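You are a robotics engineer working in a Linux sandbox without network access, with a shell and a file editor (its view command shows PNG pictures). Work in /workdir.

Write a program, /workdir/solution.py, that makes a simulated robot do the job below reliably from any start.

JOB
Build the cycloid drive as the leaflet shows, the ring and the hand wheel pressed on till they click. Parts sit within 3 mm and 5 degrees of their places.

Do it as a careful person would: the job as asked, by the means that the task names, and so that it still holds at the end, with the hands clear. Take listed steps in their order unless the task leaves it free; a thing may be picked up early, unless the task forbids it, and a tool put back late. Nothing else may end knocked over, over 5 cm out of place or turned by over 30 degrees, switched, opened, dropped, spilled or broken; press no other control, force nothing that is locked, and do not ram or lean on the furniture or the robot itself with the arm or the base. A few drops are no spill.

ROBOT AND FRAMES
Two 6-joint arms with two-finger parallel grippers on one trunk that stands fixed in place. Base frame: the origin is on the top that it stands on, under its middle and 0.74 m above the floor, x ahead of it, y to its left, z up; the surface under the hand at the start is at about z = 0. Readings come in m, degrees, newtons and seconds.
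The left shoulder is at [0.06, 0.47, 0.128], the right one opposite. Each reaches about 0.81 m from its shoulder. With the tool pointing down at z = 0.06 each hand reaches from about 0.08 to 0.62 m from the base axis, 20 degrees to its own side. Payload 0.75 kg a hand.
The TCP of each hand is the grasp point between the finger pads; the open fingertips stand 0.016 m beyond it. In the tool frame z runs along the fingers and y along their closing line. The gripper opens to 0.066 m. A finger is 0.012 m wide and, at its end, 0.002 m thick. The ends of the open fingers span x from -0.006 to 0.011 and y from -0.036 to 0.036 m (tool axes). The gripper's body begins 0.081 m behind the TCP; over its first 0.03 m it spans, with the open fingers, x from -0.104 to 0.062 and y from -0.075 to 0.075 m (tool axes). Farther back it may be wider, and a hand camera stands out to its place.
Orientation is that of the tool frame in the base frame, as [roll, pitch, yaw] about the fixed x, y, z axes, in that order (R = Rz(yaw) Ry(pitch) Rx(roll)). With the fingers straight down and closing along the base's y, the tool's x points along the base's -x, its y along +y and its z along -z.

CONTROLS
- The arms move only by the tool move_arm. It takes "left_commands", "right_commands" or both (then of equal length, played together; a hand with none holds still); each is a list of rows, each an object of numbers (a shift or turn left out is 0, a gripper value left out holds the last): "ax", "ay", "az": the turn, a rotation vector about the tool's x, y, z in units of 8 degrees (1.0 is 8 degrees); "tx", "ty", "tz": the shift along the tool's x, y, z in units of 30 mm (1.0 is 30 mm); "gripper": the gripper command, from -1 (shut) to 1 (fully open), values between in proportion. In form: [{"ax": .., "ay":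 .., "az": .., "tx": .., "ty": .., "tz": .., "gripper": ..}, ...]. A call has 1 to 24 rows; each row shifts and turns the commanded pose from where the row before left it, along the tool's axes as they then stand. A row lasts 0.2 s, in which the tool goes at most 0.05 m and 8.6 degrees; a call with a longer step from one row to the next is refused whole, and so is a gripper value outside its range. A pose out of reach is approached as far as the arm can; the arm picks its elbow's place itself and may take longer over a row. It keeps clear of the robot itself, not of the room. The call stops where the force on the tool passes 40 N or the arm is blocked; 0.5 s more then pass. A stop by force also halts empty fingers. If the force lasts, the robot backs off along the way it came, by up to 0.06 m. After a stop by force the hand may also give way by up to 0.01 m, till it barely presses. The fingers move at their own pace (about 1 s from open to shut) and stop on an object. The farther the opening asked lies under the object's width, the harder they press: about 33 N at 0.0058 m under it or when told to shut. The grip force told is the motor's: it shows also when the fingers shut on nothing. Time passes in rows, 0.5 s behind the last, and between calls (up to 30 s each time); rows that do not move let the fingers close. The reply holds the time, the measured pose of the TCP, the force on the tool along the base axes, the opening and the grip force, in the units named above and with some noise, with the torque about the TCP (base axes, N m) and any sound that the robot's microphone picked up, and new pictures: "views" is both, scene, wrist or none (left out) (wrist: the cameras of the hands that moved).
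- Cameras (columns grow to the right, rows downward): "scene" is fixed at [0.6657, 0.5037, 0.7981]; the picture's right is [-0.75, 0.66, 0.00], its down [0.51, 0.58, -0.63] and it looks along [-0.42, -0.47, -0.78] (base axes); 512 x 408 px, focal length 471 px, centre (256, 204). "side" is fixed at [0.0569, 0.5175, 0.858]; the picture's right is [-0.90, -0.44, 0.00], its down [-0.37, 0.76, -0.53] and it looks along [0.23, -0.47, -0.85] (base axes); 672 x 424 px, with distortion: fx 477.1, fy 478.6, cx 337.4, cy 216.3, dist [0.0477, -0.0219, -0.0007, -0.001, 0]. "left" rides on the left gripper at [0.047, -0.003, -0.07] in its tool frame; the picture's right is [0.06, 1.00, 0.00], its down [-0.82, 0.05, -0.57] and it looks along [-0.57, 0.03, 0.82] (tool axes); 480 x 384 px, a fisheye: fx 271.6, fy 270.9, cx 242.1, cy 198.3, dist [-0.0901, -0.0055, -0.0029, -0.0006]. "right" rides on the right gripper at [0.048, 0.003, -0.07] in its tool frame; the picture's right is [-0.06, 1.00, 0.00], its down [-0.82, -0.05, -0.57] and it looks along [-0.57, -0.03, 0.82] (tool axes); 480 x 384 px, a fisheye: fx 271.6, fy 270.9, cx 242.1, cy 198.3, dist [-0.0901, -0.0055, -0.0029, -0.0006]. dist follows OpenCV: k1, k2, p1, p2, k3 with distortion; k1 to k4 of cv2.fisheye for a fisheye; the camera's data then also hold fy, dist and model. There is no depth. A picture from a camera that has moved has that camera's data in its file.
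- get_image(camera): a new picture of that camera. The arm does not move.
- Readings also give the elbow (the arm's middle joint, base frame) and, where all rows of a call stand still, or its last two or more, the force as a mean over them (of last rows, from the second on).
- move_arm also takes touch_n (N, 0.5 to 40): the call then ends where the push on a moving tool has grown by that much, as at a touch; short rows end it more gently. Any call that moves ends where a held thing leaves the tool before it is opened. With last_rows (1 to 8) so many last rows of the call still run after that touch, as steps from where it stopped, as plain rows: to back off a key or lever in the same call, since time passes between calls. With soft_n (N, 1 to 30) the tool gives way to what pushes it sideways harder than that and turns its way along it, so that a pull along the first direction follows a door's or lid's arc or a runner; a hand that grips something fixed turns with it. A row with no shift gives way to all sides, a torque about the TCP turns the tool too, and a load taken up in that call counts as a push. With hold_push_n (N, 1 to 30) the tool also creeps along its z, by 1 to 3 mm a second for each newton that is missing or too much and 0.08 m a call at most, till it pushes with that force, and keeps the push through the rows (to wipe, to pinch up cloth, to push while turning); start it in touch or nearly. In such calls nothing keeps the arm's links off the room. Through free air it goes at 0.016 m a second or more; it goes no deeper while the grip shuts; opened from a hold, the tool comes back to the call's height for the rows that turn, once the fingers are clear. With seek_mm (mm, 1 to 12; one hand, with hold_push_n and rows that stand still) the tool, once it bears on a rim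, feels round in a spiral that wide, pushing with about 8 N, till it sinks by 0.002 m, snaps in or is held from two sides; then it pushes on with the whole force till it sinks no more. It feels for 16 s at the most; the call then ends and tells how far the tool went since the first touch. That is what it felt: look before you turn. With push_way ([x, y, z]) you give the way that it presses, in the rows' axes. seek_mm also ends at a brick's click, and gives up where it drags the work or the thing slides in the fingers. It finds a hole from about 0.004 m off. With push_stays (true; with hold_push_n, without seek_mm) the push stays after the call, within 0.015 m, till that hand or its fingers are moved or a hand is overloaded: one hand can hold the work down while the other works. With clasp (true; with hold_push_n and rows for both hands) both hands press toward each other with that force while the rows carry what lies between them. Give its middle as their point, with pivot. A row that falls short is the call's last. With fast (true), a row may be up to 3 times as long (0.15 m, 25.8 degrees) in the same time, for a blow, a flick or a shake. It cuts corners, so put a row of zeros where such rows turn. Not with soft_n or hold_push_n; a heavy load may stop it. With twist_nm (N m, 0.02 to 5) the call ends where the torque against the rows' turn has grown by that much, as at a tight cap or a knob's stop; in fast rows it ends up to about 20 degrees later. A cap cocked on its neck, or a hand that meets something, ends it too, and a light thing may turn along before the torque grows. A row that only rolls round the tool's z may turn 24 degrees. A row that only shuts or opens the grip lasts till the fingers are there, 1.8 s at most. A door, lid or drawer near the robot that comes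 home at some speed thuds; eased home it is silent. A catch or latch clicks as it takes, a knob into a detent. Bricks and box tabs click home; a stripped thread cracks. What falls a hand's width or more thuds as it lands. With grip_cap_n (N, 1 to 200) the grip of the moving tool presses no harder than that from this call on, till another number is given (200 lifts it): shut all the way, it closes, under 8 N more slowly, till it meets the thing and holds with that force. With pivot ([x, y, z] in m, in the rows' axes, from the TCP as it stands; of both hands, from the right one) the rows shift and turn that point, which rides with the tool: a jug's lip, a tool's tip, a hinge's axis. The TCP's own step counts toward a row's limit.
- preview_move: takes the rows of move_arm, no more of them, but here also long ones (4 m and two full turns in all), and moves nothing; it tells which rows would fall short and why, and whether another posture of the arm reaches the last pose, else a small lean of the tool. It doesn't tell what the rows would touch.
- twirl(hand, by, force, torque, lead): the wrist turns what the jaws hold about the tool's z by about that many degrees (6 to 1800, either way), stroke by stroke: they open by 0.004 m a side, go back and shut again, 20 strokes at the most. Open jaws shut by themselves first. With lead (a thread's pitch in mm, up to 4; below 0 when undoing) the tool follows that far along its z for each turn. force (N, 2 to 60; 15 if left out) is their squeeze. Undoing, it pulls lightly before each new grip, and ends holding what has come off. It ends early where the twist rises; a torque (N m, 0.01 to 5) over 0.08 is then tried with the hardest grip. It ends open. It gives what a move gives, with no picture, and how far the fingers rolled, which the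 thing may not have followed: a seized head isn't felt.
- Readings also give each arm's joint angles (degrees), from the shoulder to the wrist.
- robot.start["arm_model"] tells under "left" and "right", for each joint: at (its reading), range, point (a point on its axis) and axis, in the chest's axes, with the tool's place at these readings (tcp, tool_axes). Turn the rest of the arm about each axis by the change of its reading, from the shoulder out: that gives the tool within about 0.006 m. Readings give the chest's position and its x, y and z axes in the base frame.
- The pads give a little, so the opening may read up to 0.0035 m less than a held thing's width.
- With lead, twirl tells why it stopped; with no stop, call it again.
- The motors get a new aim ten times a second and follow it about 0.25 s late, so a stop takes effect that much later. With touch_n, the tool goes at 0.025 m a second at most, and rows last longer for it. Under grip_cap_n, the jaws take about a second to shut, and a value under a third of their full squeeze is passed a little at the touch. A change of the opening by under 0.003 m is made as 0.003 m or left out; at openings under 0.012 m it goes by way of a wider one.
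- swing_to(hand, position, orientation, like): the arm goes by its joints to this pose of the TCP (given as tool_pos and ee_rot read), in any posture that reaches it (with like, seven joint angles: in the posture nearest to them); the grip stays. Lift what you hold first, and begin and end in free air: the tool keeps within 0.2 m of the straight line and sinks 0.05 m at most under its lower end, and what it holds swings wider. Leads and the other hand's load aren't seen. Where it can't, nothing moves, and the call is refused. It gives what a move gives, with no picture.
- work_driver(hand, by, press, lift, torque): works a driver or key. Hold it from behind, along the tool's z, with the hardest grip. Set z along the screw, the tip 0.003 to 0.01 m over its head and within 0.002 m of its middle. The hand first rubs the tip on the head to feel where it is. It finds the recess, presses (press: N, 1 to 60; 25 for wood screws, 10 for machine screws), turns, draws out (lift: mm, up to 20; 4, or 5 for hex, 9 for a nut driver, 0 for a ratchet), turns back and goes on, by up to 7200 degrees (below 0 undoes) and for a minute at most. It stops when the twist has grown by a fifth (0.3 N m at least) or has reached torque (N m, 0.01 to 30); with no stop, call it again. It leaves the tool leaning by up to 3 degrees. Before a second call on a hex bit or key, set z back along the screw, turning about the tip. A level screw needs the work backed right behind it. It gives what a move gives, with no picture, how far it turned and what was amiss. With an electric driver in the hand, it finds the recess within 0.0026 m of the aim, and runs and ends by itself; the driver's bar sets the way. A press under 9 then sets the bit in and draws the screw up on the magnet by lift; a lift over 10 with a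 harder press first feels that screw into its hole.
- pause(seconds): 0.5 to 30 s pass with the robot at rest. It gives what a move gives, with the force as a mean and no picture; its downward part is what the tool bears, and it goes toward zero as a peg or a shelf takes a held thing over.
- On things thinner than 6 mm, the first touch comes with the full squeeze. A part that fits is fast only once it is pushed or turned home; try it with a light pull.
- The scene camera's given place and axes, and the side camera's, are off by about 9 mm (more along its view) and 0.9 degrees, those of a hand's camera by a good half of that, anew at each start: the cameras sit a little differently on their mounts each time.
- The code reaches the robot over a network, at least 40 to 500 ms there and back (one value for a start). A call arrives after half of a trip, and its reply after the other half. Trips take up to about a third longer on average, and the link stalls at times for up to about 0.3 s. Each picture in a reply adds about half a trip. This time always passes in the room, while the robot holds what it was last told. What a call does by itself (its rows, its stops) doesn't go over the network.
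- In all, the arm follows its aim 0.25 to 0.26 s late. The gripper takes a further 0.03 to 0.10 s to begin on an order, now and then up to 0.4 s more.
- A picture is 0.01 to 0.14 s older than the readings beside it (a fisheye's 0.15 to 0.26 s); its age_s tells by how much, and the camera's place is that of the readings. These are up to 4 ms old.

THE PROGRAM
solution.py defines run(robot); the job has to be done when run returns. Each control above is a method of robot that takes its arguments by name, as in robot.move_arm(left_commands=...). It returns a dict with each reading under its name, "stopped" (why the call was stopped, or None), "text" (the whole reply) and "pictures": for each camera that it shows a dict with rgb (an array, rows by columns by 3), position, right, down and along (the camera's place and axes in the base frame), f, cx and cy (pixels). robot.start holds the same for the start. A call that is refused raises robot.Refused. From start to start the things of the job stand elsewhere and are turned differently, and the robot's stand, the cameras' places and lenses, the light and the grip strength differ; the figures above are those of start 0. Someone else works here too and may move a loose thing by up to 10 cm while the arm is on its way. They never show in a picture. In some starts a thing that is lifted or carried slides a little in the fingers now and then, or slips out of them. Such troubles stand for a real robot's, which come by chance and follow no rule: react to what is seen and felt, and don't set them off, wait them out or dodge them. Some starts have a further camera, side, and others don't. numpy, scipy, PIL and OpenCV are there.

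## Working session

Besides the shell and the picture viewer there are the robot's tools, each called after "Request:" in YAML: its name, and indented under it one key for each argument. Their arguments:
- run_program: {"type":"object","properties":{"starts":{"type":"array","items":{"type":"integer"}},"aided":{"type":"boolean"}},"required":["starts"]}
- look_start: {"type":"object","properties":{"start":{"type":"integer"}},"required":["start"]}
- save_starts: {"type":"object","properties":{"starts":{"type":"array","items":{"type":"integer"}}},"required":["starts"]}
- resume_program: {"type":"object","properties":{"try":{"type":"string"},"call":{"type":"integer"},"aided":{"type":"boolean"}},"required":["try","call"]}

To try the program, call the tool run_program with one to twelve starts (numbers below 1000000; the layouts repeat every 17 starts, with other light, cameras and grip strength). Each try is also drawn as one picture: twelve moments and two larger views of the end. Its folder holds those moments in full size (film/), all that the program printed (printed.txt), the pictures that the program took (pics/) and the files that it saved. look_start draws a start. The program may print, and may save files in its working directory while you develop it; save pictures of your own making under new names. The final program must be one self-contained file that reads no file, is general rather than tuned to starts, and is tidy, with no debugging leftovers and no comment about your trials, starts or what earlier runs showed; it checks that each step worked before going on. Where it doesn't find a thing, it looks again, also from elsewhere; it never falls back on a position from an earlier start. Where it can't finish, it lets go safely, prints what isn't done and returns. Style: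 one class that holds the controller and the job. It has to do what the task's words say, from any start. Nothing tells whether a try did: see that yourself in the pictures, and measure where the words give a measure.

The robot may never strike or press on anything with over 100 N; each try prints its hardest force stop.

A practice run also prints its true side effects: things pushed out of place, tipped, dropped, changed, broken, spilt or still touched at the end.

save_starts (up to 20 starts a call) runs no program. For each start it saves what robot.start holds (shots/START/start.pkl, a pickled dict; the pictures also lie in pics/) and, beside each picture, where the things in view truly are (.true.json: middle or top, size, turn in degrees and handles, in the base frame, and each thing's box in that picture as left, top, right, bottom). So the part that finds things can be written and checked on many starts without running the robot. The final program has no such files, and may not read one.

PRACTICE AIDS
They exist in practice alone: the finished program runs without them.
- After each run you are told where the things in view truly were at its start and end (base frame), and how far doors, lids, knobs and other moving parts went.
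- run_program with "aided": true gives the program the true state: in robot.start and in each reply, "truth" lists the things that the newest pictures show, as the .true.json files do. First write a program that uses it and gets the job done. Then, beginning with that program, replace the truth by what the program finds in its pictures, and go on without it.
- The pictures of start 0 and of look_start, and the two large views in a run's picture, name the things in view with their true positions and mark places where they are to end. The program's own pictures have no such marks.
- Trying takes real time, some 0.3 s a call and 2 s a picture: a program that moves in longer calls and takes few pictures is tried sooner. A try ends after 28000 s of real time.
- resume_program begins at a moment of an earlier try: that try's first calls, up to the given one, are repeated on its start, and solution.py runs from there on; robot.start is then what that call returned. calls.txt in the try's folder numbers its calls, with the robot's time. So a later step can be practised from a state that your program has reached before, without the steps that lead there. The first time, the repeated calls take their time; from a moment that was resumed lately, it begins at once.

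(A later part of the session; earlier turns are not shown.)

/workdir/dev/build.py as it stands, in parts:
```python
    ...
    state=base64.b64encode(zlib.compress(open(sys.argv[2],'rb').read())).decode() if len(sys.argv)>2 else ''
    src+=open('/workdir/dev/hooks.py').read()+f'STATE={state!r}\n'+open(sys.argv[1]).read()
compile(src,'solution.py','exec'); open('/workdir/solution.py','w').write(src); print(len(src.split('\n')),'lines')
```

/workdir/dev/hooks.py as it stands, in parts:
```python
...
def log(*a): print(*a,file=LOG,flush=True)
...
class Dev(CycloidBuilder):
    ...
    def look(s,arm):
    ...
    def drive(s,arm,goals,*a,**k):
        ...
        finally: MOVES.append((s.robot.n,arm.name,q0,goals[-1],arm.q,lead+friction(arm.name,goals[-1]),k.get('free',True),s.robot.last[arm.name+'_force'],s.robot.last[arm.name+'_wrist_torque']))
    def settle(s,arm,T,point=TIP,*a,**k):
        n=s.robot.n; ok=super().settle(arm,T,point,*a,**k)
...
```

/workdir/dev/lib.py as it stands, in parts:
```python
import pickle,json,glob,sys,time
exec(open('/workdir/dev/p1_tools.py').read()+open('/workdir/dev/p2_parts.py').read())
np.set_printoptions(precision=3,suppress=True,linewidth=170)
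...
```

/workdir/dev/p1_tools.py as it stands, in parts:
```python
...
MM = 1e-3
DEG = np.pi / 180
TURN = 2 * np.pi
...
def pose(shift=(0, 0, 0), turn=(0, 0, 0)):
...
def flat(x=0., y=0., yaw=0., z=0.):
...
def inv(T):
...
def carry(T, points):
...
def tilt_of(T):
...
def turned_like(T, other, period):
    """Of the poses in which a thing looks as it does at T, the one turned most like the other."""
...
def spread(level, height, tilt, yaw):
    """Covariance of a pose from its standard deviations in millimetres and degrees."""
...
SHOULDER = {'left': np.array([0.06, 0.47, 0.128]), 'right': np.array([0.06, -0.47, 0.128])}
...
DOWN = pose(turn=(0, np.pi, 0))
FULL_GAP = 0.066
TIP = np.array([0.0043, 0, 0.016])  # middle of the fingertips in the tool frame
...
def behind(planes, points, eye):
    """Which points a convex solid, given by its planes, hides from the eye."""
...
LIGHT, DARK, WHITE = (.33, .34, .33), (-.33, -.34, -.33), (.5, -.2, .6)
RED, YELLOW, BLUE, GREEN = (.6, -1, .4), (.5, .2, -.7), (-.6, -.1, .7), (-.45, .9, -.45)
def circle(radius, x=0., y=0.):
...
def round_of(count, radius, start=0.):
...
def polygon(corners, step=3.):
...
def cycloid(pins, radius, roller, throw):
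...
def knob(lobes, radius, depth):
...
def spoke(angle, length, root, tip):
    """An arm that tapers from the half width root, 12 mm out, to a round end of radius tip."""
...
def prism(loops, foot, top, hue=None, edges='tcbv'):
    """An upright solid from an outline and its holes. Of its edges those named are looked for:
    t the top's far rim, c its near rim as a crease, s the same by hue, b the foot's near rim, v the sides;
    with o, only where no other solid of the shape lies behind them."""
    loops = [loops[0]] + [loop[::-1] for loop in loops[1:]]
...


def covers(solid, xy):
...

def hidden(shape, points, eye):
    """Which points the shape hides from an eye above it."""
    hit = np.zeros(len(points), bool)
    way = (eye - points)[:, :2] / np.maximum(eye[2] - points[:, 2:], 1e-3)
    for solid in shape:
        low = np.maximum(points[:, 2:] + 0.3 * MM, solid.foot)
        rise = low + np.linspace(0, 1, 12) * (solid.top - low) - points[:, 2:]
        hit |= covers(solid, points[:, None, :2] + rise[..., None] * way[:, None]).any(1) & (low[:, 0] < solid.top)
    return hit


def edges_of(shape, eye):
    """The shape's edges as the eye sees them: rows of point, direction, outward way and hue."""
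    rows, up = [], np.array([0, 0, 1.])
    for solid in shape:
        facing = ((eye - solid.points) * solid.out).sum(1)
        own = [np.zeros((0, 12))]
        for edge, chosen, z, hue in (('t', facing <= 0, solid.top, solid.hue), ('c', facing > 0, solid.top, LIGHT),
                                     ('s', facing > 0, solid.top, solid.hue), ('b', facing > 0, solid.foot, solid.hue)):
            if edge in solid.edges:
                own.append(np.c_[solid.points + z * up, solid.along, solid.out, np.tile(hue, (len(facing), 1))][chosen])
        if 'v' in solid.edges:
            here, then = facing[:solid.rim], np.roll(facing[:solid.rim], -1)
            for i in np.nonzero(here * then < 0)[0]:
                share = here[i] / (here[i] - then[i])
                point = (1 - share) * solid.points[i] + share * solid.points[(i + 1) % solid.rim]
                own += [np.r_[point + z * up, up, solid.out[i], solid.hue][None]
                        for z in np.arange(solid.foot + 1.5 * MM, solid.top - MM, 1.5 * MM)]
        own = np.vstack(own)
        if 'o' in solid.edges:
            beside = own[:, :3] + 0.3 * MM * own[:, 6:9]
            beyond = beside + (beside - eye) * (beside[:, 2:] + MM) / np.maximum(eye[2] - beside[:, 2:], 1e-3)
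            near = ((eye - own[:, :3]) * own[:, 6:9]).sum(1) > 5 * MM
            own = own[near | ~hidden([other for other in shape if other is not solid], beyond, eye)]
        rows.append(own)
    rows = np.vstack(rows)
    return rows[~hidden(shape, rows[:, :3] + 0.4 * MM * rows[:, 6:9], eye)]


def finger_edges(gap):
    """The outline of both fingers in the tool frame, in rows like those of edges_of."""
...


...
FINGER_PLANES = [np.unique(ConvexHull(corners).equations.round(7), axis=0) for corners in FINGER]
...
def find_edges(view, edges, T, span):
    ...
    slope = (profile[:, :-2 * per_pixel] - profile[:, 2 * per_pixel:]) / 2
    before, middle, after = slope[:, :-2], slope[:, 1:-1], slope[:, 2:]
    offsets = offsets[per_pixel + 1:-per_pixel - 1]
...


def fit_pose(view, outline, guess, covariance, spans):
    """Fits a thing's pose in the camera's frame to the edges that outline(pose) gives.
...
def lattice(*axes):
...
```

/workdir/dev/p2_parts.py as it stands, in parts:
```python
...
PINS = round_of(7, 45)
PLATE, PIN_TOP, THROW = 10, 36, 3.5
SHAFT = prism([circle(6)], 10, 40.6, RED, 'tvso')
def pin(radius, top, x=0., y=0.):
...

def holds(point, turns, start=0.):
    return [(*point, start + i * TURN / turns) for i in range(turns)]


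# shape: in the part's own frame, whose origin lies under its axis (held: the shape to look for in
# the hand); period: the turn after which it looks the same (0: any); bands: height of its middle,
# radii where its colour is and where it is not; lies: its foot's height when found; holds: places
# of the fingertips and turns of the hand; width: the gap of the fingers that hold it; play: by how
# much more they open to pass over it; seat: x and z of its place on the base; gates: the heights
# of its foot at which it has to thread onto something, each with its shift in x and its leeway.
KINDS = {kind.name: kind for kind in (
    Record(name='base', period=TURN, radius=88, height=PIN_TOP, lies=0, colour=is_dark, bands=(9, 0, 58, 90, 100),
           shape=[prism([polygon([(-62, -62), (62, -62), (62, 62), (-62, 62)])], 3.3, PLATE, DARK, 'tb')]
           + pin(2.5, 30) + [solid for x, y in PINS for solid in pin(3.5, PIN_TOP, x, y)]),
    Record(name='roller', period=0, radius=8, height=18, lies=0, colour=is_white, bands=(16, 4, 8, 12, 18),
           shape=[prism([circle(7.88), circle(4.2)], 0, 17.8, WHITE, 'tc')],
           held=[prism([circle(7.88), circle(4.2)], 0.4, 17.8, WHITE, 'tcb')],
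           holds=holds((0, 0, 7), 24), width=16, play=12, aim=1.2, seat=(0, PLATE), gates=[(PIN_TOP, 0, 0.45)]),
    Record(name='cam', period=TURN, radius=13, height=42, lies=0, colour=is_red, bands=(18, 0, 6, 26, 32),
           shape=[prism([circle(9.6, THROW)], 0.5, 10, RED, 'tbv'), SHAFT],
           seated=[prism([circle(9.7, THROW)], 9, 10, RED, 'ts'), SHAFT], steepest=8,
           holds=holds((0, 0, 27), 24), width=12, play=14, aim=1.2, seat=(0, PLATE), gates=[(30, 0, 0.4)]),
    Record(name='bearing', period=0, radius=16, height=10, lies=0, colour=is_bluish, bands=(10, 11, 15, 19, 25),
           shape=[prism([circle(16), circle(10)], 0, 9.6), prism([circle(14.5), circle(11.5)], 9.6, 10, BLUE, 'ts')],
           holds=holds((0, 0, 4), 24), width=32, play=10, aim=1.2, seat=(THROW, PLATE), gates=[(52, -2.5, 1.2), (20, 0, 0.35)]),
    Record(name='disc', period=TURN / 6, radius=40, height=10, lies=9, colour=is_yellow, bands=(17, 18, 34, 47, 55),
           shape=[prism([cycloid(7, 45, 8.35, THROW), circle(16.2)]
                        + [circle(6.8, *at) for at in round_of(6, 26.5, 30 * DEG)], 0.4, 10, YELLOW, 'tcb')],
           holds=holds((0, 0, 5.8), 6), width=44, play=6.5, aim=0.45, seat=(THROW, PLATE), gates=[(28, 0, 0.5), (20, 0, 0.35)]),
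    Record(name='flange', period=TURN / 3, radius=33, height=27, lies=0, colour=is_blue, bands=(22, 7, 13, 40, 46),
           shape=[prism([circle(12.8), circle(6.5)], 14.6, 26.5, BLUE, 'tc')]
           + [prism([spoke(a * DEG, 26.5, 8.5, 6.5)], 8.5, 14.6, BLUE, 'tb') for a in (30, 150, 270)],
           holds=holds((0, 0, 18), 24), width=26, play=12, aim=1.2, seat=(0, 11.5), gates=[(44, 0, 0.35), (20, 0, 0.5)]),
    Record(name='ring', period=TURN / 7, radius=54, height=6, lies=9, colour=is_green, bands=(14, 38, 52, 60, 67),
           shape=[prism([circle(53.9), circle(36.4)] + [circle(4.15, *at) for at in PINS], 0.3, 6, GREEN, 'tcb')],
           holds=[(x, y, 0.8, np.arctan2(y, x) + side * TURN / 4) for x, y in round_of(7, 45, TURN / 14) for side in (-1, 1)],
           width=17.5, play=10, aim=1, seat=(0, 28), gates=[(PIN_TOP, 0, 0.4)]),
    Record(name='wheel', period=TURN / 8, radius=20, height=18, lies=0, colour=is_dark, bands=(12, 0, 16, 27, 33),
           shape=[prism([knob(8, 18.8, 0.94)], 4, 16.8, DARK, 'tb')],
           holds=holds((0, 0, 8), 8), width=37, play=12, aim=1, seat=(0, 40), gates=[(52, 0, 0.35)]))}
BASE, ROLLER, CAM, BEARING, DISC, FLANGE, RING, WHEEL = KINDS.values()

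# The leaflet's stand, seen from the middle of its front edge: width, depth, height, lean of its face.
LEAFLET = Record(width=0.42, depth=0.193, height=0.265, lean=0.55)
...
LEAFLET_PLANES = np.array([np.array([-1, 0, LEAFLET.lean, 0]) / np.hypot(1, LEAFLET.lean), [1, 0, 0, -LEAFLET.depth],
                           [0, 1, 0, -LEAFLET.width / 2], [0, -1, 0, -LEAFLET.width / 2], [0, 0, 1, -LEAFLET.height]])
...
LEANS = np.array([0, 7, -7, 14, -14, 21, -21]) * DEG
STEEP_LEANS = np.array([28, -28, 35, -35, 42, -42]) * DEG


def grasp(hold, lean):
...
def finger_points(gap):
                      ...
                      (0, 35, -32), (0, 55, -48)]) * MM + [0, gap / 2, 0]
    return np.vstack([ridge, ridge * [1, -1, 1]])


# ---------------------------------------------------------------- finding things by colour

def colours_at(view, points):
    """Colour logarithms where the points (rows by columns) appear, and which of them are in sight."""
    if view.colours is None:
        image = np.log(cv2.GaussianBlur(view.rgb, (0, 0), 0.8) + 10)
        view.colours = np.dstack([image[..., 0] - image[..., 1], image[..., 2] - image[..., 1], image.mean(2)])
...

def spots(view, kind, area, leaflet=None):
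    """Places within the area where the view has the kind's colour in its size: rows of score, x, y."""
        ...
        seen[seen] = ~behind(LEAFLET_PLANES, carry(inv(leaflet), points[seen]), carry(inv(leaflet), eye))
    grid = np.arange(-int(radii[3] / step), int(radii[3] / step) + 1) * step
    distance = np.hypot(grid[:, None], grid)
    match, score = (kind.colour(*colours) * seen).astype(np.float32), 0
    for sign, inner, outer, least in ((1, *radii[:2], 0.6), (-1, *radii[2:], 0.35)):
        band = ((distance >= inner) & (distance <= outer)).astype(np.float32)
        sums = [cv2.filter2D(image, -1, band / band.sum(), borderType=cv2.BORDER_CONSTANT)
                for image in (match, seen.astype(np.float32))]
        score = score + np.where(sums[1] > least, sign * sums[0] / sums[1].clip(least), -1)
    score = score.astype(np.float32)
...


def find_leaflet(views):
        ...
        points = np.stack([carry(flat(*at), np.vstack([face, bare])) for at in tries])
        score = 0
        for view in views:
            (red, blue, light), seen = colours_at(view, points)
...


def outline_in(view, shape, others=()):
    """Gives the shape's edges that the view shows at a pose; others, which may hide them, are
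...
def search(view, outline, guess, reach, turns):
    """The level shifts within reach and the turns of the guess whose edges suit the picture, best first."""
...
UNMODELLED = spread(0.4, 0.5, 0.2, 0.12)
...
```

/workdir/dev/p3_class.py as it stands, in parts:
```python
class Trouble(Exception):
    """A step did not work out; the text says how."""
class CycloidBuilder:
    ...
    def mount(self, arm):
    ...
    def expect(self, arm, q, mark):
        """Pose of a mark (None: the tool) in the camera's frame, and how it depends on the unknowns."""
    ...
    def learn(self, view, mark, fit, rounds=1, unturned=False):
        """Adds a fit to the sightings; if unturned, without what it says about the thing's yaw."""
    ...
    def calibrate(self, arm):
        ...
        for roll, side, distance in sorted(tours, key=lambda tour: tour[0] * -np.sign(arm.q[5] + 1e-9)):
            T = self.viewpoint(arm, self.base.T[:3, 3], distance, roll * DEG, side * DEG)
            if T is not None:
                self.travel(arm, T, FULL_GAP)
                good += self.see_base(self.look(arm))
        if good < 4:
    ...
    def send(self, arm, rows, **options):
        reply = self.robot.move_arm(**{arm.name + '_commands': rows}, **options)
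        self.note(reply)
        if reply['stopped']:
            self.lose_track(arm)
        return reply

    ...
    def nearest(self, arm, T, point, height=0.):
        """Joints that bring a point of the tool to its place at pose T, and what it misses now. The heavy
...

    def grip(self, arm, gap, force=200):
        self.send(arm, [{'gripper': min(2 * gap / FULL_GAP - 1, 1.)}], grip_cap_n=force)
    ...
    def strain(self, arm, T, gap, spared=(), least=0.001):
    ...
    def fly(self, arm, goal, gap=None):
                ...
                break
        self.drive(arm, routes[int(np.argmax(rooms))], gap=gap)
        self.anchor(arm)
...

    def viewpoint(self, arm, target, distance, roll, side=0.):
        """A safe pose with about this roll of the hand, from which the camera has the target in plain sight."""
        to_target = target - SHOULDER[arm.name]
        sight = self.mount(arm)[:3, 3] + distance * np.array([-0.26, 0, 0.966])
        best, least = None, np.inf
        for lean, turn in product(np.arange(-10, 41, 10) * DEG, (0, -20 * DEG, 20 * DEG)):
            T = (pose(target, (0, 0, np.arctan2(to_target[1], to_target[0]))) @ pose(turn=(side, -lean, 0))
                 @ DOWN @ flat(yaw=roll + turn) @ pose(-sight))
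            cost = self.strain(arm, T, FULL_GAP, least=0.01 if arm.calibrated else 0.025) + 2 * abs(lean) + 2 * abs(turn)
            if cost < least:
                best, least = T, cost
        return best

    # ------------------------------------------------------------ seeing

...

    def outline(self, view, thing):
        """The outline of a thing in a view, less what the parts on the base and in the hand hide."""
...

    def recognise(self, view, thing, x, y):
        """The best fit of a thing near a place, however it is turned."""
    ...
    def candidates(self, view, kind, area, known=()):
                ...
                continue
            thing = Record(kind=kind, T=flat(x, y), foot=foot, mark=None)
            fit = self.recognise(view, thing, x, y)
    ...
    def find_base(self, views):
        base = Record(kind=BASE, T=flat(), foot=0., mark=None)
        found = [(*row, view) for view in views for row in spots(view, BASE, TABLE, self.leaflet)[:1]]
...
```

```bash
cd /workdir && cp -r dev dev_019 && python3 - <<'E'
import re
def sub(path,old,new):
    s=open(path).read(); assert s.count(old)==1,(path,old[:60],s.count(old)); open(path,'w').write(s.replace(old,new))
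def between(path,a,b,new):
    s=open(path).read(); i=s.index(a); j=s.index(b,i); open(path,'w').write(s[:i]+new+s[j:])
P1,P2,P3,P4=('dev/p1_tools.py','dev/p2_parts.py','dev/p3_class.py','dev/p4_job.py')
between(P1,'def hidden(','def finger_edges','''def hidden(shape, points, eye):
    """Which points the shape hides from the eye."""
    hit = np.zeros(len(points), bool)
    way = (eye - points) / np.linalg.norm(eye - points, axis=1)[:, None]
    climb = np.copysign(abs(way[:, 2:]).clip(1e-6), way[:, 2:])
    for solid in shape:
        enters, leaves = np.sort(([solid.foot, solid.top] - points[:, 2:]) / climb).clip(0.35 * MM).T
        steps = np.linspace(enters, np.minimum(leaves, enters + 0.05), 12)
        hit |= covers(solid, points[:, :2] + steps[..., None] * way[:, :2]).any(0) & (enters < leaves)
    return hit


def edges_of(shape, eye):
    """The shape's edges as the eye sees them: rows of point, direction, outward way and hue."""
    rows, up = [], np.array([0, 0, 1.])
    for solid in shape:
        facing = ((eye - solid.points) * solid.out).sum(1)
        near, over, under = facing > 0, eye[2] > solid.top, eye[2] < solid.foot
        endwise = up * (not over)
        own = [np.zeros((0, 12))]
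        for edge, chosen, z, out, hue in (('t', near != over, solid.top, solid.out + endwise, solid.hue),
                                          ('c', near & over, solid.top, solid.out, LIGHT),
                                          ('s', near & over, solid.top, solid.out, solid.hue),
                                          ('b', near != under, solid.foot, solid.out - endwise, solid.hue)):
            if edge in solid.edges:
                own.append(np.c_[solid.points + z * up, solid.along, out, np.tile(hue, (len(near), 1))][chosen])
        if 'v' in solid.edges:
            here, then = facing[:solid.rim], np.roll(facing[:solid.rim], -1)
            for i in np.nonzero(here * then < 0)[0]:
                share = here[i] / (here[i] - then[i])
                point = (1 - share) * solid.points[i] + share * solid.points[(i + 1) % solid.rim]
                own += [np.r_[point + z * up, up, solid.out[i], solid.hue][None]
                        for z in np.arange(solid.foot + 1.5 * MM, solid.top - MM, 1.5 * MM)]
        own = np.vstack(own)
        if 'o' in solid.edges:
            beside = own[:, :3] + 0.3 * MM * own[:, 6:9]
            backed = hidden([other for other in shape if other is not solid], beside, 2 * beside - eye)
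            own = own[~backed | (((eye - own[:, :3]) * own[:, 6:9]).sum(1) > 5 * MM)]
        rows.append(own)
    rows = np.vstack(rows)
    return rows[~hidden(shape, rows[:, :3] + 0.4 * MM * rows[:, 6:9], eye)]


''')
sub(P1,'''    before, middle, after = slope''','''    slope = np.maximum(slope, -0.5 * slope)     # shade can reverse an edge's contrast
    before, middle, after = slope''')
sub(P1,'''    """An upright solid from an outline and its holes. Of its edges those named are looked for:
    t the top's far rim, c its near rim as a crease, s the same by hue, b the foot's near rim, v the sides;
    with o, only where no other solid of the shape lies behind them."""''','''    """A solid along z from an outline and its holes. Of its edges those named are looked for: the
    silhouette at t the top, b the foot and v the sides; the top's near rim, c by shade or s by hue;
    with o, only where no other solid of the shape lies behind them."""''')
E
cat > dev/t5.py <<'E'
import sys,collections; sys.path.insert(0,'dev')
from lib import *
import types
old={}; exec(open('dev_019/p1_tools.py').read()+open('dev_019/p2_parts.py').read(),old)
rng=np.random.default_rng(0)
for name,k in KINDS.items():
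    a=b=c=0; t0=t1=0
    for i in range(40):
        eye=np.r_[rng.normal(0,.05,2),rng.uniform(.08,.2)]
        t=time.time(); A=old['edges_of'](old['KINDS'][name].shape,eye); t0+=time.time()-t; t=time.time(); B=edges_of(k.shape,eye); t1+=time.time()-t
        sa={tuple(r.round(5)) for r in A}; sb={tuple(r.round(5)) for r in B}; a+=len(sa); b+=len(sb); c+=len(sa&sb)
    print(name,a,b,c,'%.1f %.1f ms'%(t0*25,t1*25))
E
python3 dev/t5.py; ls runs/019_start121/*.pkl; grep -n "CHECKPOINT" runs/019_start121/log.txt | tr '\n' ' '
```

```text
base 13807 13805 13805 3.4 3.7 ms
roller 1880 1880 1880 0.1 0.1 ms
cam 3583 3583 3583 0.9 0.9 ms
bearing 4160 4160 4160 0.2 0.3 ms
disc 20899 20899 20899 0.6 0.6 ms
flange 6414 6414 6414 0.7 0.7 ms
ring 20194 20194 20194 0.5 0.5 ms
wheel 3808 3808 3808 0.2 0.2 ms
runs/019_start121/dev.pkl
runs/019_start121/state_125.pkl
runs/019_start121/state_179.pkl
runs/019_start121/state_212.pkl
runs/019_start121/state_243.pkl
runs/019_start121/state_282.pkl
runs/019_start121/state_319.pkl
runs/019_start121/state_363.pkl
runs/019_start121/state_423.pkl
runs/019_start121/state_483.pkl
runs/019_start121/state_543.pkl
runs/019_start121/state_603.pkl
runs/019_start121/state_663.pkl
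runs/019_start121/state_723.pkl
runs/019_start121/state_783.pkl
runs/019_start121/state_843.pkl
runs/019_start121/state_903.pkl
runs/019_start121/state_95.pkl
21:[95 187s] CHECKPOINT 45:[125 276s] CHECKPOINT 89:[179 380s] CHECKPOINT 114:[212 444s] CHECKPOINT 138:[243 505s] CHECKPOINT 163:[282 583s] CHECKPOINT 186:[319 658s] CHECKPOINT 191:[363 737s] CHECKPOINT 198:[423 883s] CHECKPOINT 205:[483 1029s] CHECKPOINT 212:[543 1175s] CHECKPOINT 219:[603 1321s] CHECKPOINT 226:[663 1467s] CHECKPOINT 233:[723 1614s] CHECKPOINT 240:[783 1760s] CHECKPOINT 247:[843 1905s] CHECKPOINT 254:[903 2051s] CHECKPOINT 
```

```bash
cd /workdir && cat > dev/ed.py <<'E'
P1,P2,P3,P4=('/workdir/dev/p1_tools.py','/workdir/dev/p2_parts.py','/workdir/dev/p3_class.py','/workdir/dev/p4_job.py')
H='/workdir/dev/hooks.py'
def sub(path,old,new):
    s=open(path).read(); assert s.count(old)==1,(path,old[:60],s.count(old)); open(path,'w').write(s.replace(old,new))
def between(path,a,b,new):
    s=open(path).read(); assert s.count(a)==1,(a,s.count(a)); i=s.index(a); j=s.index(b,i) if b else len(s); open(path,'w').write(s[:i]+new+s[j:])
E
python3 - <<'E'
exec(open('/workdir/dev/ed.py').read())
between(P2,"def holds(point","# The leaflet's stand",'''def holds(point, turns, start=0.):
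    return [(*point, start + i * TURN / turns) for i in range(turns)]


# What is known of each kind of part, in its own frame, whose origin lies under its axis:
#   period  the turn after which it looks the same (0: any)
#   lies    the height of its foot where it is found
#   bands   the height of its middle, the radii between which its colour is, and those where it is not
#   holds   places of the fingertips, each with a turn of the hand
#   width   the gap of the fingers that hold it; play: how much more they open to pass over it
#   leeway  how far off the fingers may be as they pass over it
#   seat    x and z of its place on the base
#   gates   heights of its foot at which it threads onto something, each with a shift in x and a leeway
KINDS = {kind.name: kind for kind in (
    Record(name='base', period=TURN, radius=88, height=PIN_TOP, lies=0, colour=is_dark, bands=(9, 0, 58, 90, 100),
           shape=[prism([polygon([(-62, -62), (62, -62), (62, 62), (-62, 62)])], 3.3, PLATE, DARK, 'tb')]
           + pin(2.5, 30) + [solid for x, y in PINS for solid in pin(3.5, PIN_TOP, x, y)]),
    Record(name='roller', period=0, radius=8, height=18, lies=0, colour=is_white, bands=(16, 4, 8, 12, 18),
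           shape=[prism([circle(7.88), circle(4.2)], 0, 17.8, WHITE, 'tc')],
           holds=holds((0, 0, 6), 24), width=16, play=12, leeway=1.2, seat=(0, PLATE), gates=[(PIN_TOP, 0, 0.45)]),
    Record(name='cam', period=TURN, radius=13, height=42, lies=0, colour=is_red, bands=(18, 0, 6, 26, 32),
           shape=[prism([circle(9.6, THROW)], 0.5, 10, RED, 'tbv'), SHAFT],
           holds=holds((0, 0, 27), 24), width=12, play=14, leeway=1.2, seat=(0, PLATE), gates=[(30, 0, 0.4)]),
    Record(name='bearing', period=0, radius=16, height=10, lies=0, colour=is_bluish, bands=(10, 11, 15, 19, 25),
           shape=[prism([circle(16), circle(10)], 0, 9.6), prism([circle(14.5), circle(11.5)], 9.6, 10, BLUE, 'ts')],
           holds=holds((0, 0, 4), 24), width=32, play=10, leeway=1.2, seat=(THROW, PLATE),
           gates=[(52, -2.5, 1.2), (20, 0, 0.35)]),
    Record(name='disc', period=TURN / 6, radius=40, height=10, lies=9, colour=is_yellow, bands=(17, 18, 34, 47, 55),
           shape=[prism([cycloid(7, 45, 8.35, THROW), circle(16.2)]
                        + [circle(6.8, *at) for at in round_of(6, 26.5, 30 * DEG)], 0.4, 10, YELLOW, 'tcb')],
           holds=holds((0, 0, 5.8), 6), width=44, play=6.5, leeway=0.45, seat=(THROW, PLATE),
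           gates=[(28, 0, 0.5), (20, 0, 0.35)]),
    Record(name='flange', period=TURN / 3, radius=33, height=27, lies=0, colour=is_blue, bands=(22, 7, 13, 40, 46),
           shape=[prism([circle(12.8), circle(6.5)], 14.6, 26.5, BLUE, 'tc')]
           + [prism([spoke(a * DEG, 26.5, 8.5, 6.5)], 8.5, 14.6, BLUE, 'tb') for a in (30, 150, 270)],
           holds=holds((0, 0, 18), 24), width=26, play=12, leeway=1.2, seat=(0, 11.5), gates=[(44, 0, 0.35)]),
    Record(name='ring', period=TURN / 7, radius=54, height=6, lies=9, colour=is_green, bands=(14, 38, 52, 60, 67),
           shape=[prism([circle(53.9), circle(36.4)] + [circle(4.15, *at) for at in PINS], 0.3, 6, GREEN, 'tcb')],
           holds=[(x, y, 0.8, np.arctan2(y, x) + side * TURN / 4)
                  for x, y in round_of(7, 45, TURN / 14) for side in (-1, 1)],
           width=17.5, play=10, leeway=1, seat=(0, 28), gates=[(PIN_TOP, 0, 0.4)]),
    Record(name='wheel', period=TURN / 8, radius=20, height=18, lies=0, colour=is_dark, bands=(12, 0, 16, 27, 33),
           shape=[prism([knob(8, 18.8, 0.94)], 4, 16.8, DARK, 'tb')],
           holds=holds((0, 0, 5.5), 8), width=37, play=12, leeway=1, seat=(0, 40), gates=[(52, 0, 0.35)]))}
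BASE, ROLLER, CAM, BEARING, DISC, FLANGE, RING, WHEEL = KINDS.values()
PARTS = (ROLLER, CAM, BEARING, DISC, FLANGE, RING, WHEEL)       # in the leaflet's order

# Shapes that suit certain views better: a roller in the hand or fallen over, the cam sunk in its
# bearing, and the end of its shaft as a landmark on the base.
WHOLE_ROLLER = [prism([circle(7.88), circle(4.2)], 0.4, 17.8, WHITE, 'tcbv')]
SUNK_CAM = [prism([circle(9.7, THROW)], 9, 10, RED, 'ts'), SHAFT]
SHAFT_END = [prism([circle(6)], 40, 50.6, RED, 'tv')]


def whole(kind):
    return WHOLE_ROLLER if kind is ROLLER else kind.shape


def top_of(kind, T):
    """The greatest height of a part at this pose."""
    return T[2, 3] + (max(kind.height * T[2, 2], 0) + kind.radius * np.sin(tilt_of(T))) * MM


def postures(kind):
    """The ways in which a fallen part may lie, as poses about its middle."""
    tilts = ((0, 1), (12, 6), (25, 10), (40, 12)) + ((65, 12), (90, 24)) * (kind.height > kind.radius / 2)
    spins = np.linspace(0, kind.period, int(kind.period * kind.radius / 9) + 1, endpoint=False)
    return [flat(yaw=way) @ pose(turn=(0, tilt * DEG, 0)) @ flat(yaw=spin - way, z=-kind.height * MM / 2)
            for tilt, count in tilts for way in np.arange(count) * TURN / count for spin in spins]


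''')
sub(P2,'''STEEP_LEANS = np.array([28, -28, 35, -35, 42, -42]) * DEG
''','''STEEP_LEANS = np.array([28, -28, 35, -35, 42, -42]) * DEG
OVERHEAD = 8 * DEG      # from this lean on the camera looks along the cam's shaft and can't tell its turn
''')
sub(P2,'''    return np.vstack([ridge, ridge * [1, -1, 1]])
''','''    return np.vstack([ridge, ridge * [1, -1, 1]])


def finger_bulk(gap):
    """Points that fill the lower part of both fingers."""
    points = lattice(np.arange(-12.5, 18, 2.5), np.arange(0, 18, 2), np.arange(-17, 17, 3)) * MM
    points = points[(np.c_[points, np.ones(len(points))] @ FINGER_PLANES[0].T).max(1) < 0.3 * MM] + [0, gap / 2, 0]
    return np.vstack([points, points * [1, -1, 1]])
''')
between(P2,'def spots(','    grid = np.arange(-int','''def spots(views, kind, area, leaflet=None, lift=0.):
    """Places within the area where the views have the kind's colour in its size: rows of score, x, y."""
    level, *radii = np.array(kind.bands) * MM
    step = max(1.5 * MM, radii[1] / 14)
    xs, ys = (np.arange(low - radii[3], high + radii[3], step) for low, high in area.T)
    points = lattice(xs, ys, [level + lift]).reshape(len(xs), len(ys), 3)
    match, sight = np.zeros((2, len(xs), len(ys)), np.float32)
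    for view in views:
        colours, seen = colours_at(view, points)
        eye = view.T[:3, 3]
        seen &= np.linalg.norm(points[..., :2] - eye[:2], axis=2) < 1.5 * eye[2]
        if leaflet is not None:
            seen[seen] = ~behind(LEAFLET_PLANES, carry(inv(leaflet), points[seen]), carry(inv(leaflet), eye))
        match += kind.colour(*colours) * seen
        sight += seen
''')
sub(P2,'''    match, score = (kind.colour(*colours) * seen).astype(np.float32), 0
''','''    score = 0
''')
sub(P2,'''        sums = [cv2.filter2D(image, -1, band / band.sum(), borderType=cv2.BORDER_CONSTANT)
                for image in (match, seen.astype(np.float32))]
''','''        sums = [cv2.filter2D(image, -1, band / band.sum(), borderType=cv2.BORDER_CONSTANT) for image in (match, sight)]
''')
s=open(P3).read().replace('spots(view,','spots([view],'); open(P3,'w').write(s)
between(P3,'    def settle(','    def grip(','''    def settle(self, arm, T, point=TIP, level=0.5 * MM, height=1.2 * MM, tries=12):
        """Brings a point of the tool to its place at pose T. Each try lands a little off, by chance,
        so the longer it takes, the less closely it has to land."""
        for slack in 1 + 0.13 * np.arange(tries):
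            goal, miss = self.nearest(arm, T, point, height)
            if max(np.hypot(*miss[:2]) / level, abs(miss[2]) / height, np.linalg.norm(miss[3:]) / DEG) < slack:
                return
            self.drive(arm, [goal], speed=0.015)

''')
sub(P3,'''        reply = self.robot.move_arm(**{arm.name + '_commands': rows}, **options)
''','''        try:
            reply = self.robot.move_arm(**{arm.name + '_commands': rows}, **options)
        except self.robot.Refused as refusal:
            raise Trouble(f'a move was refused: {refusal}')
''')
sub(P3,"self.drive(arm, routes[int(np.argmax(rooms))], gap=gap)","self.drive(arm, routes[int(np.argmax(rooms))], 0.022 if arm.held else 0.04, gap)")
between(P3,'    def viewpoint(','    # ------------------------------------------------------------ seeing','''    def viewpoint(self, arm, target, distance, roll, side=0.):
        """A safe pose with about this roll of the hand, from which the camera has the target in plain sight."""
        to_target = target - SHOULDER[arm.name]
        sight = self.mount(arm)[:3, 3] + distance * np.array([-0.26, 0, 0.966])
        best = Record(cost=np.inf, arm=arm)
        for lean, turn in product(np.arange(-10, 51, 10) * DEG, (0, -20 * DEG, 20 * DEG)):
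            T = (pose(target, (0, 0, np.arctan2(to_target[1], to_target[0]))) @ pose(turn=(side, -lean, 0))
                 @ DOWN @ flat(yaw=roll + turn) @ pose(-sight))
            cost = self.strain(arm, T, FULL_GAP, least=0.01 if arm.calibrated else 0.025) + 2 * abs(lean) + 2 * abs(turn)
            if cost < best.cost:
                best.cost, best.T = cost, T
        return best

''')
sub(P3,'''            T = self.viewpoint(arm, self.base.T[:3, 3], distance, roll * DEG, side * DEG)
            if T is not None:
                self.travel(arm, T, FULL_GAP)
''','''            viewpoint = self.viewpoint(arm, self.base.T[:3, 3], distance, roll * DEG, side * DEG)
            if viewpoint.cost < np.inf:
                self.travel(arm, viewpoint.T, FULL_GAP)
''')
between(P3,'    def outline(self','    def recognise','''    def look_round(self, target, distance):
        """Gives views of a place from three sides, one by one, with whichever arm is better placed."""
        for roll, side in ((0, 0), (110, 15), (-110, -15)):
            options = [self.viewpoint(arm, target, distance, roll * DEG, side * DEG) for arm in self.arms]
            best = min(options, key=lambda option: option.cost + 2 * option.arm.parked)
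            if best.cost < np.inf:
                self.travel(best.arm, best.T, FULL_GAP)
                yield self.look(best.arm)

    def outline(self, view, thing):
        """The outline of a thing in a view, less what the base, its parts and the part in the hand hide."""
        shape, others = thing.kind.shape, []
        if thing is self.base:
            shape = shape + SHAFT_END * any(part.kind is CAM for part in self.built)
            others = [(part.kind.shape, part.seat, True) for part in self.built]
        elif thing.place != 'table':
            shape, base = whole(thing.kind) if thing.place == 'fallen' else shape, inv(view.T) @ self.base.T
            others = [(part.kind.shape, base @ part.seat, False) for part in self.built if part is not thing]
            others.append((BASE.shape, base, False))
        if view.arm.held and view.arm.held is not thing:
            others.append((view.arm.held.kind.shape, inv(view.mount) @ view.arm.held.in_hand, False))
        return outline_in(view, shape, others)

    def measure(self, view, thing):
        """Refines the pose of a thing that stands where its mark has it. Tells whether it was there."""
        if thing.place == 'fallen':
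            return self.follow([view], thing, spread(1.5, 1.5, 3, 3), 6) > 0.45
        guess, J = self.expect(view.arm, view.q, thing.mark)
        doubt = J @ self.doubt @ J.T + UNMODELLED
        unsure = np.sqrt(np.trace(doubt[:3, :3]) + doubt[5, 5] * (thing.kind.radius * MM) ** 2)
        span = np.clip(2 * unsure * view.f[0] / np.linalg.norm(guess[:3, 3]), 4, 16)
        fit = fit_pose(view, self.outline(view, thing), guess, doubt, np.geomspace(span, 2, 5))
        return self.accept(view, thing, fit, thing.mark)

    def accept(self, view, thing, fit, mark):
        if fit is None or fit.share < 0.55:
            return False
        self.learn(view, mark, fit, rounds=1 if view.arm.calibrated else 4)
        thing.mark, thing.T = mark, turned_like(view.T @ fit.T, thing.T, thing.kind.period)
        return True

    def follow(self, views, thing, doubt, span):
        """Refines the pose of a fallen part, view by view. Gives the mean share of its edges found."""
        shares = []
        for view in views:
            fit = fit_pose(view, self.outline(view, thing), inv(view.T) @ thing.T, doubt, np.geomspace(span, 2, 4))
            shares.append(fit.share if fit else 0.4)
            if shares[-1] > 0.4:
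                thing.T = view.T @ fit.T
                doubt = np.linalg.inv(np.linalg.inv(doubt) + fit.root.T @ fit.root) + spread(0.7, 0.7, 1, 1)
        return np.mean(shares)

''')
sub(P3,"thing = Record(kind=kind, T=flat(x, y), foot=foot, mark=None)","thing = Record(kind=kind, place='table', T=flat(x, y), foot=foot)")
sub(P3,"base = Record(kind=BASE, T=flat(), foot=0., mark=None)","base = Record(kind=BASE, place='table', T=flat(), foot=0.)")
E
grep -n "aim \*\|\.aim \|steepest\|seated\|'held'" dev/p*.py | cut -c1-140
```

```text
dev/p4_job.py:23:        for lean, arm in product(leans[leans < getattr(kind, 'steepest', 90) * DEG], self.arms):
dev/p4_job.py:91:        if not self.thread(arm, lambda: raised(thing.T @ plan.grasp, above), TIP, kind.aim * MM,
dev/p4_job.py:129:        outline = outline_in(view, getattr(thing.kind, 'held', thing.kind.shape))
dev/p4_job.py:313:                       for arm in self.arms for lean in LEANS[LEANS < CAM.steepest * DEG]]
dev/p4_job.py:321:                fit = fit_pose(view, outline_in(view, CAM.seated), guess, spread(1.5, 0.2, 0.05, 20), (7, 5, 3, 2, 2))
```

```bash
cd /workdir && cat > dev/insp.py <<'E'
import re,glob,sys,numpy as np,collections
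np.set_printoptions(precision=1,suppress=True,linewidth=200)
vec=lambda s:np.array(s.split(),float); S=collections.defaultdict(list); N=collections.Counter()
for pat in sys.argv[1:]:
  for run in sorted(glob.glob(f'runs/{pat}_start*')):
    L=open(run+'/log.txt').read().split('\n')
    for i,l in enumerate(L):
        m=re.search(r'INSPECT (\w+) (None|\[([^]]*)\] yaw (\S+) tilt (\S+))',l)
        if m:
            sh=re.search(r' (\d\.\d\d)/',L[i-1]); k=m.group(1)+('*' if 'DONE' in L[i+1] and 'True' in L[i+1] else '')
            if m.group(2)=='None': N[k]+=1; print(run[-3:],k,'None',sh and sh.group(1),L[i+1][:100])
            else: e=vec(m.group(3)); S[k].append((np.hypot(*e[:2]),e[2],float(m.group(4)),float(m.group(5)),100*float(sh.group(1))))
for k,v in S.items():
    a=np.array(v); print(k,len(a),'min',a.min(0),'med',np.median(a,0),'max',a.max(0))
E
python3 dev/insp.py 019 | cut -c1-150; grep -h "DONE wheel" runs/019*/log.txt | cut -c1-75 | head -8
```

```text
103 wheel None 0.43 [559 1069s] DONE wheel False TRUE [278. -18.  41.] yaw 135.0 tilt 0 cam TRUE [280. -16.  10.] yaw 51
103 wheel* None 0.42 [581 1111s] DONE wheel True TRUE [278. -18.  40.] yaw 137.0 tilt 0 cam TRUE [280. -15.  10.] yaw 52.
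117 wheel None 0.36 [816 1369s] DONE wheel False TRUE [398. -68.  40.] yaw -90.0 tilt 26 cam TRUE [397. -69.  10.] yaw 1
118 wheel* None 0.39 [779 1363s] DONE wheel True TRUE [370.  54.  40.] yaw -16.0 tilt 0 cam TRUE [369.  51.  10.] yaw -10
roller 83 min [ 0.1  0.4  0.   0.  72. ] med [ 0.4  0.8  0.   0.2 79. ] max [ 0.8  1.1  0.   0.4 97. ]
cam 10 min [ 0.1  0.  -2.3  0.1 84. ] med [ 0.3  0.3  0.3  0.2 91.5] max [  0.5   0.5   5.3   0.6 100. ]
bearing 10 min [ 0.3 -1.9  0.   0.  78. ] med [ 0.5 -0.9  0.   0.2 91.5] max [ 1.9  2.1  0.   0.6 95. ]
disc 10 min [ 0.4 -0.4 -1.2  0.  86. ] med [ 0.8  0.1 -0.1  0.2 93.5] max [ 1.3  1.1  0.8  0.3 96. ]
flange 10 min [ 0.2 -0.1 -1.8  0.1 71. ] med [ 0.4  0.1 -0.7  0.4 76. ] max [ 0.9  0.4  1.8  0.8 82. ]
ring 10 min [ 0.1  1.6 -0.1  0.1 80. ] med [ 0.2  1.9  0.   0.3 90. ] max [ 0.3  2.3  0.2  0.4 93. ]
ring* 10 min [ 0.1  0.3 -0.7  0.2 82. ] med [ 0.1  0.9 -0.1  0.4 86.5] max [ 0.2  1.4  0.3  0.7 90. ]
wheel 8 min [ 0.2  0.1 -1.6  0.1 54. ] med [ 0.6  0.7  0.2  0.3 59. ] max [ 1.7  3.4  2.4  0.5 89. ]
wheel* 8 min [ 0.1 -0.4 -2.5  0.1 49. ] med [ 0.4  0.1  0.   0.2 56.5] max [ 0.6  0.2  2.9  0.3 72. ]
[689 1221s] DONE wheel False TRUE [285. -18.  41.] yaw -45.0 tilt 0 cam TRU
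[706 1250s] DONE wheel True TRUE [285. -18.  40.] yaw -45.0 tilt 0 cam TRUE
[559 1069s] DONE wheel False TRUE [278. -18.  41.] yaw 135.0 tilt 0 cam TRU
[581 1111s] DONE wheel True TRUE [278. -18.  40.] yaw 137.0 tilt 0 cam TRUE
[785 1379s] DONE wheel False TRUE [363.  28.  41.] yaw -74.0 tilt 0 cam TRU
[803 1412s] DONE wheel True TRUE [363.  28.  40.] yaw -75.0 tilt 0 cam TRUE
[638 1126s] DONE wheel False TRUE [329. -84.  41.] yaw 101.0 tilt 0 cam TRU
[657 1158s] DONE wheel True TRUE [329. -85.  40.] yaw 100.0 tilt 0 cam TRUE
```

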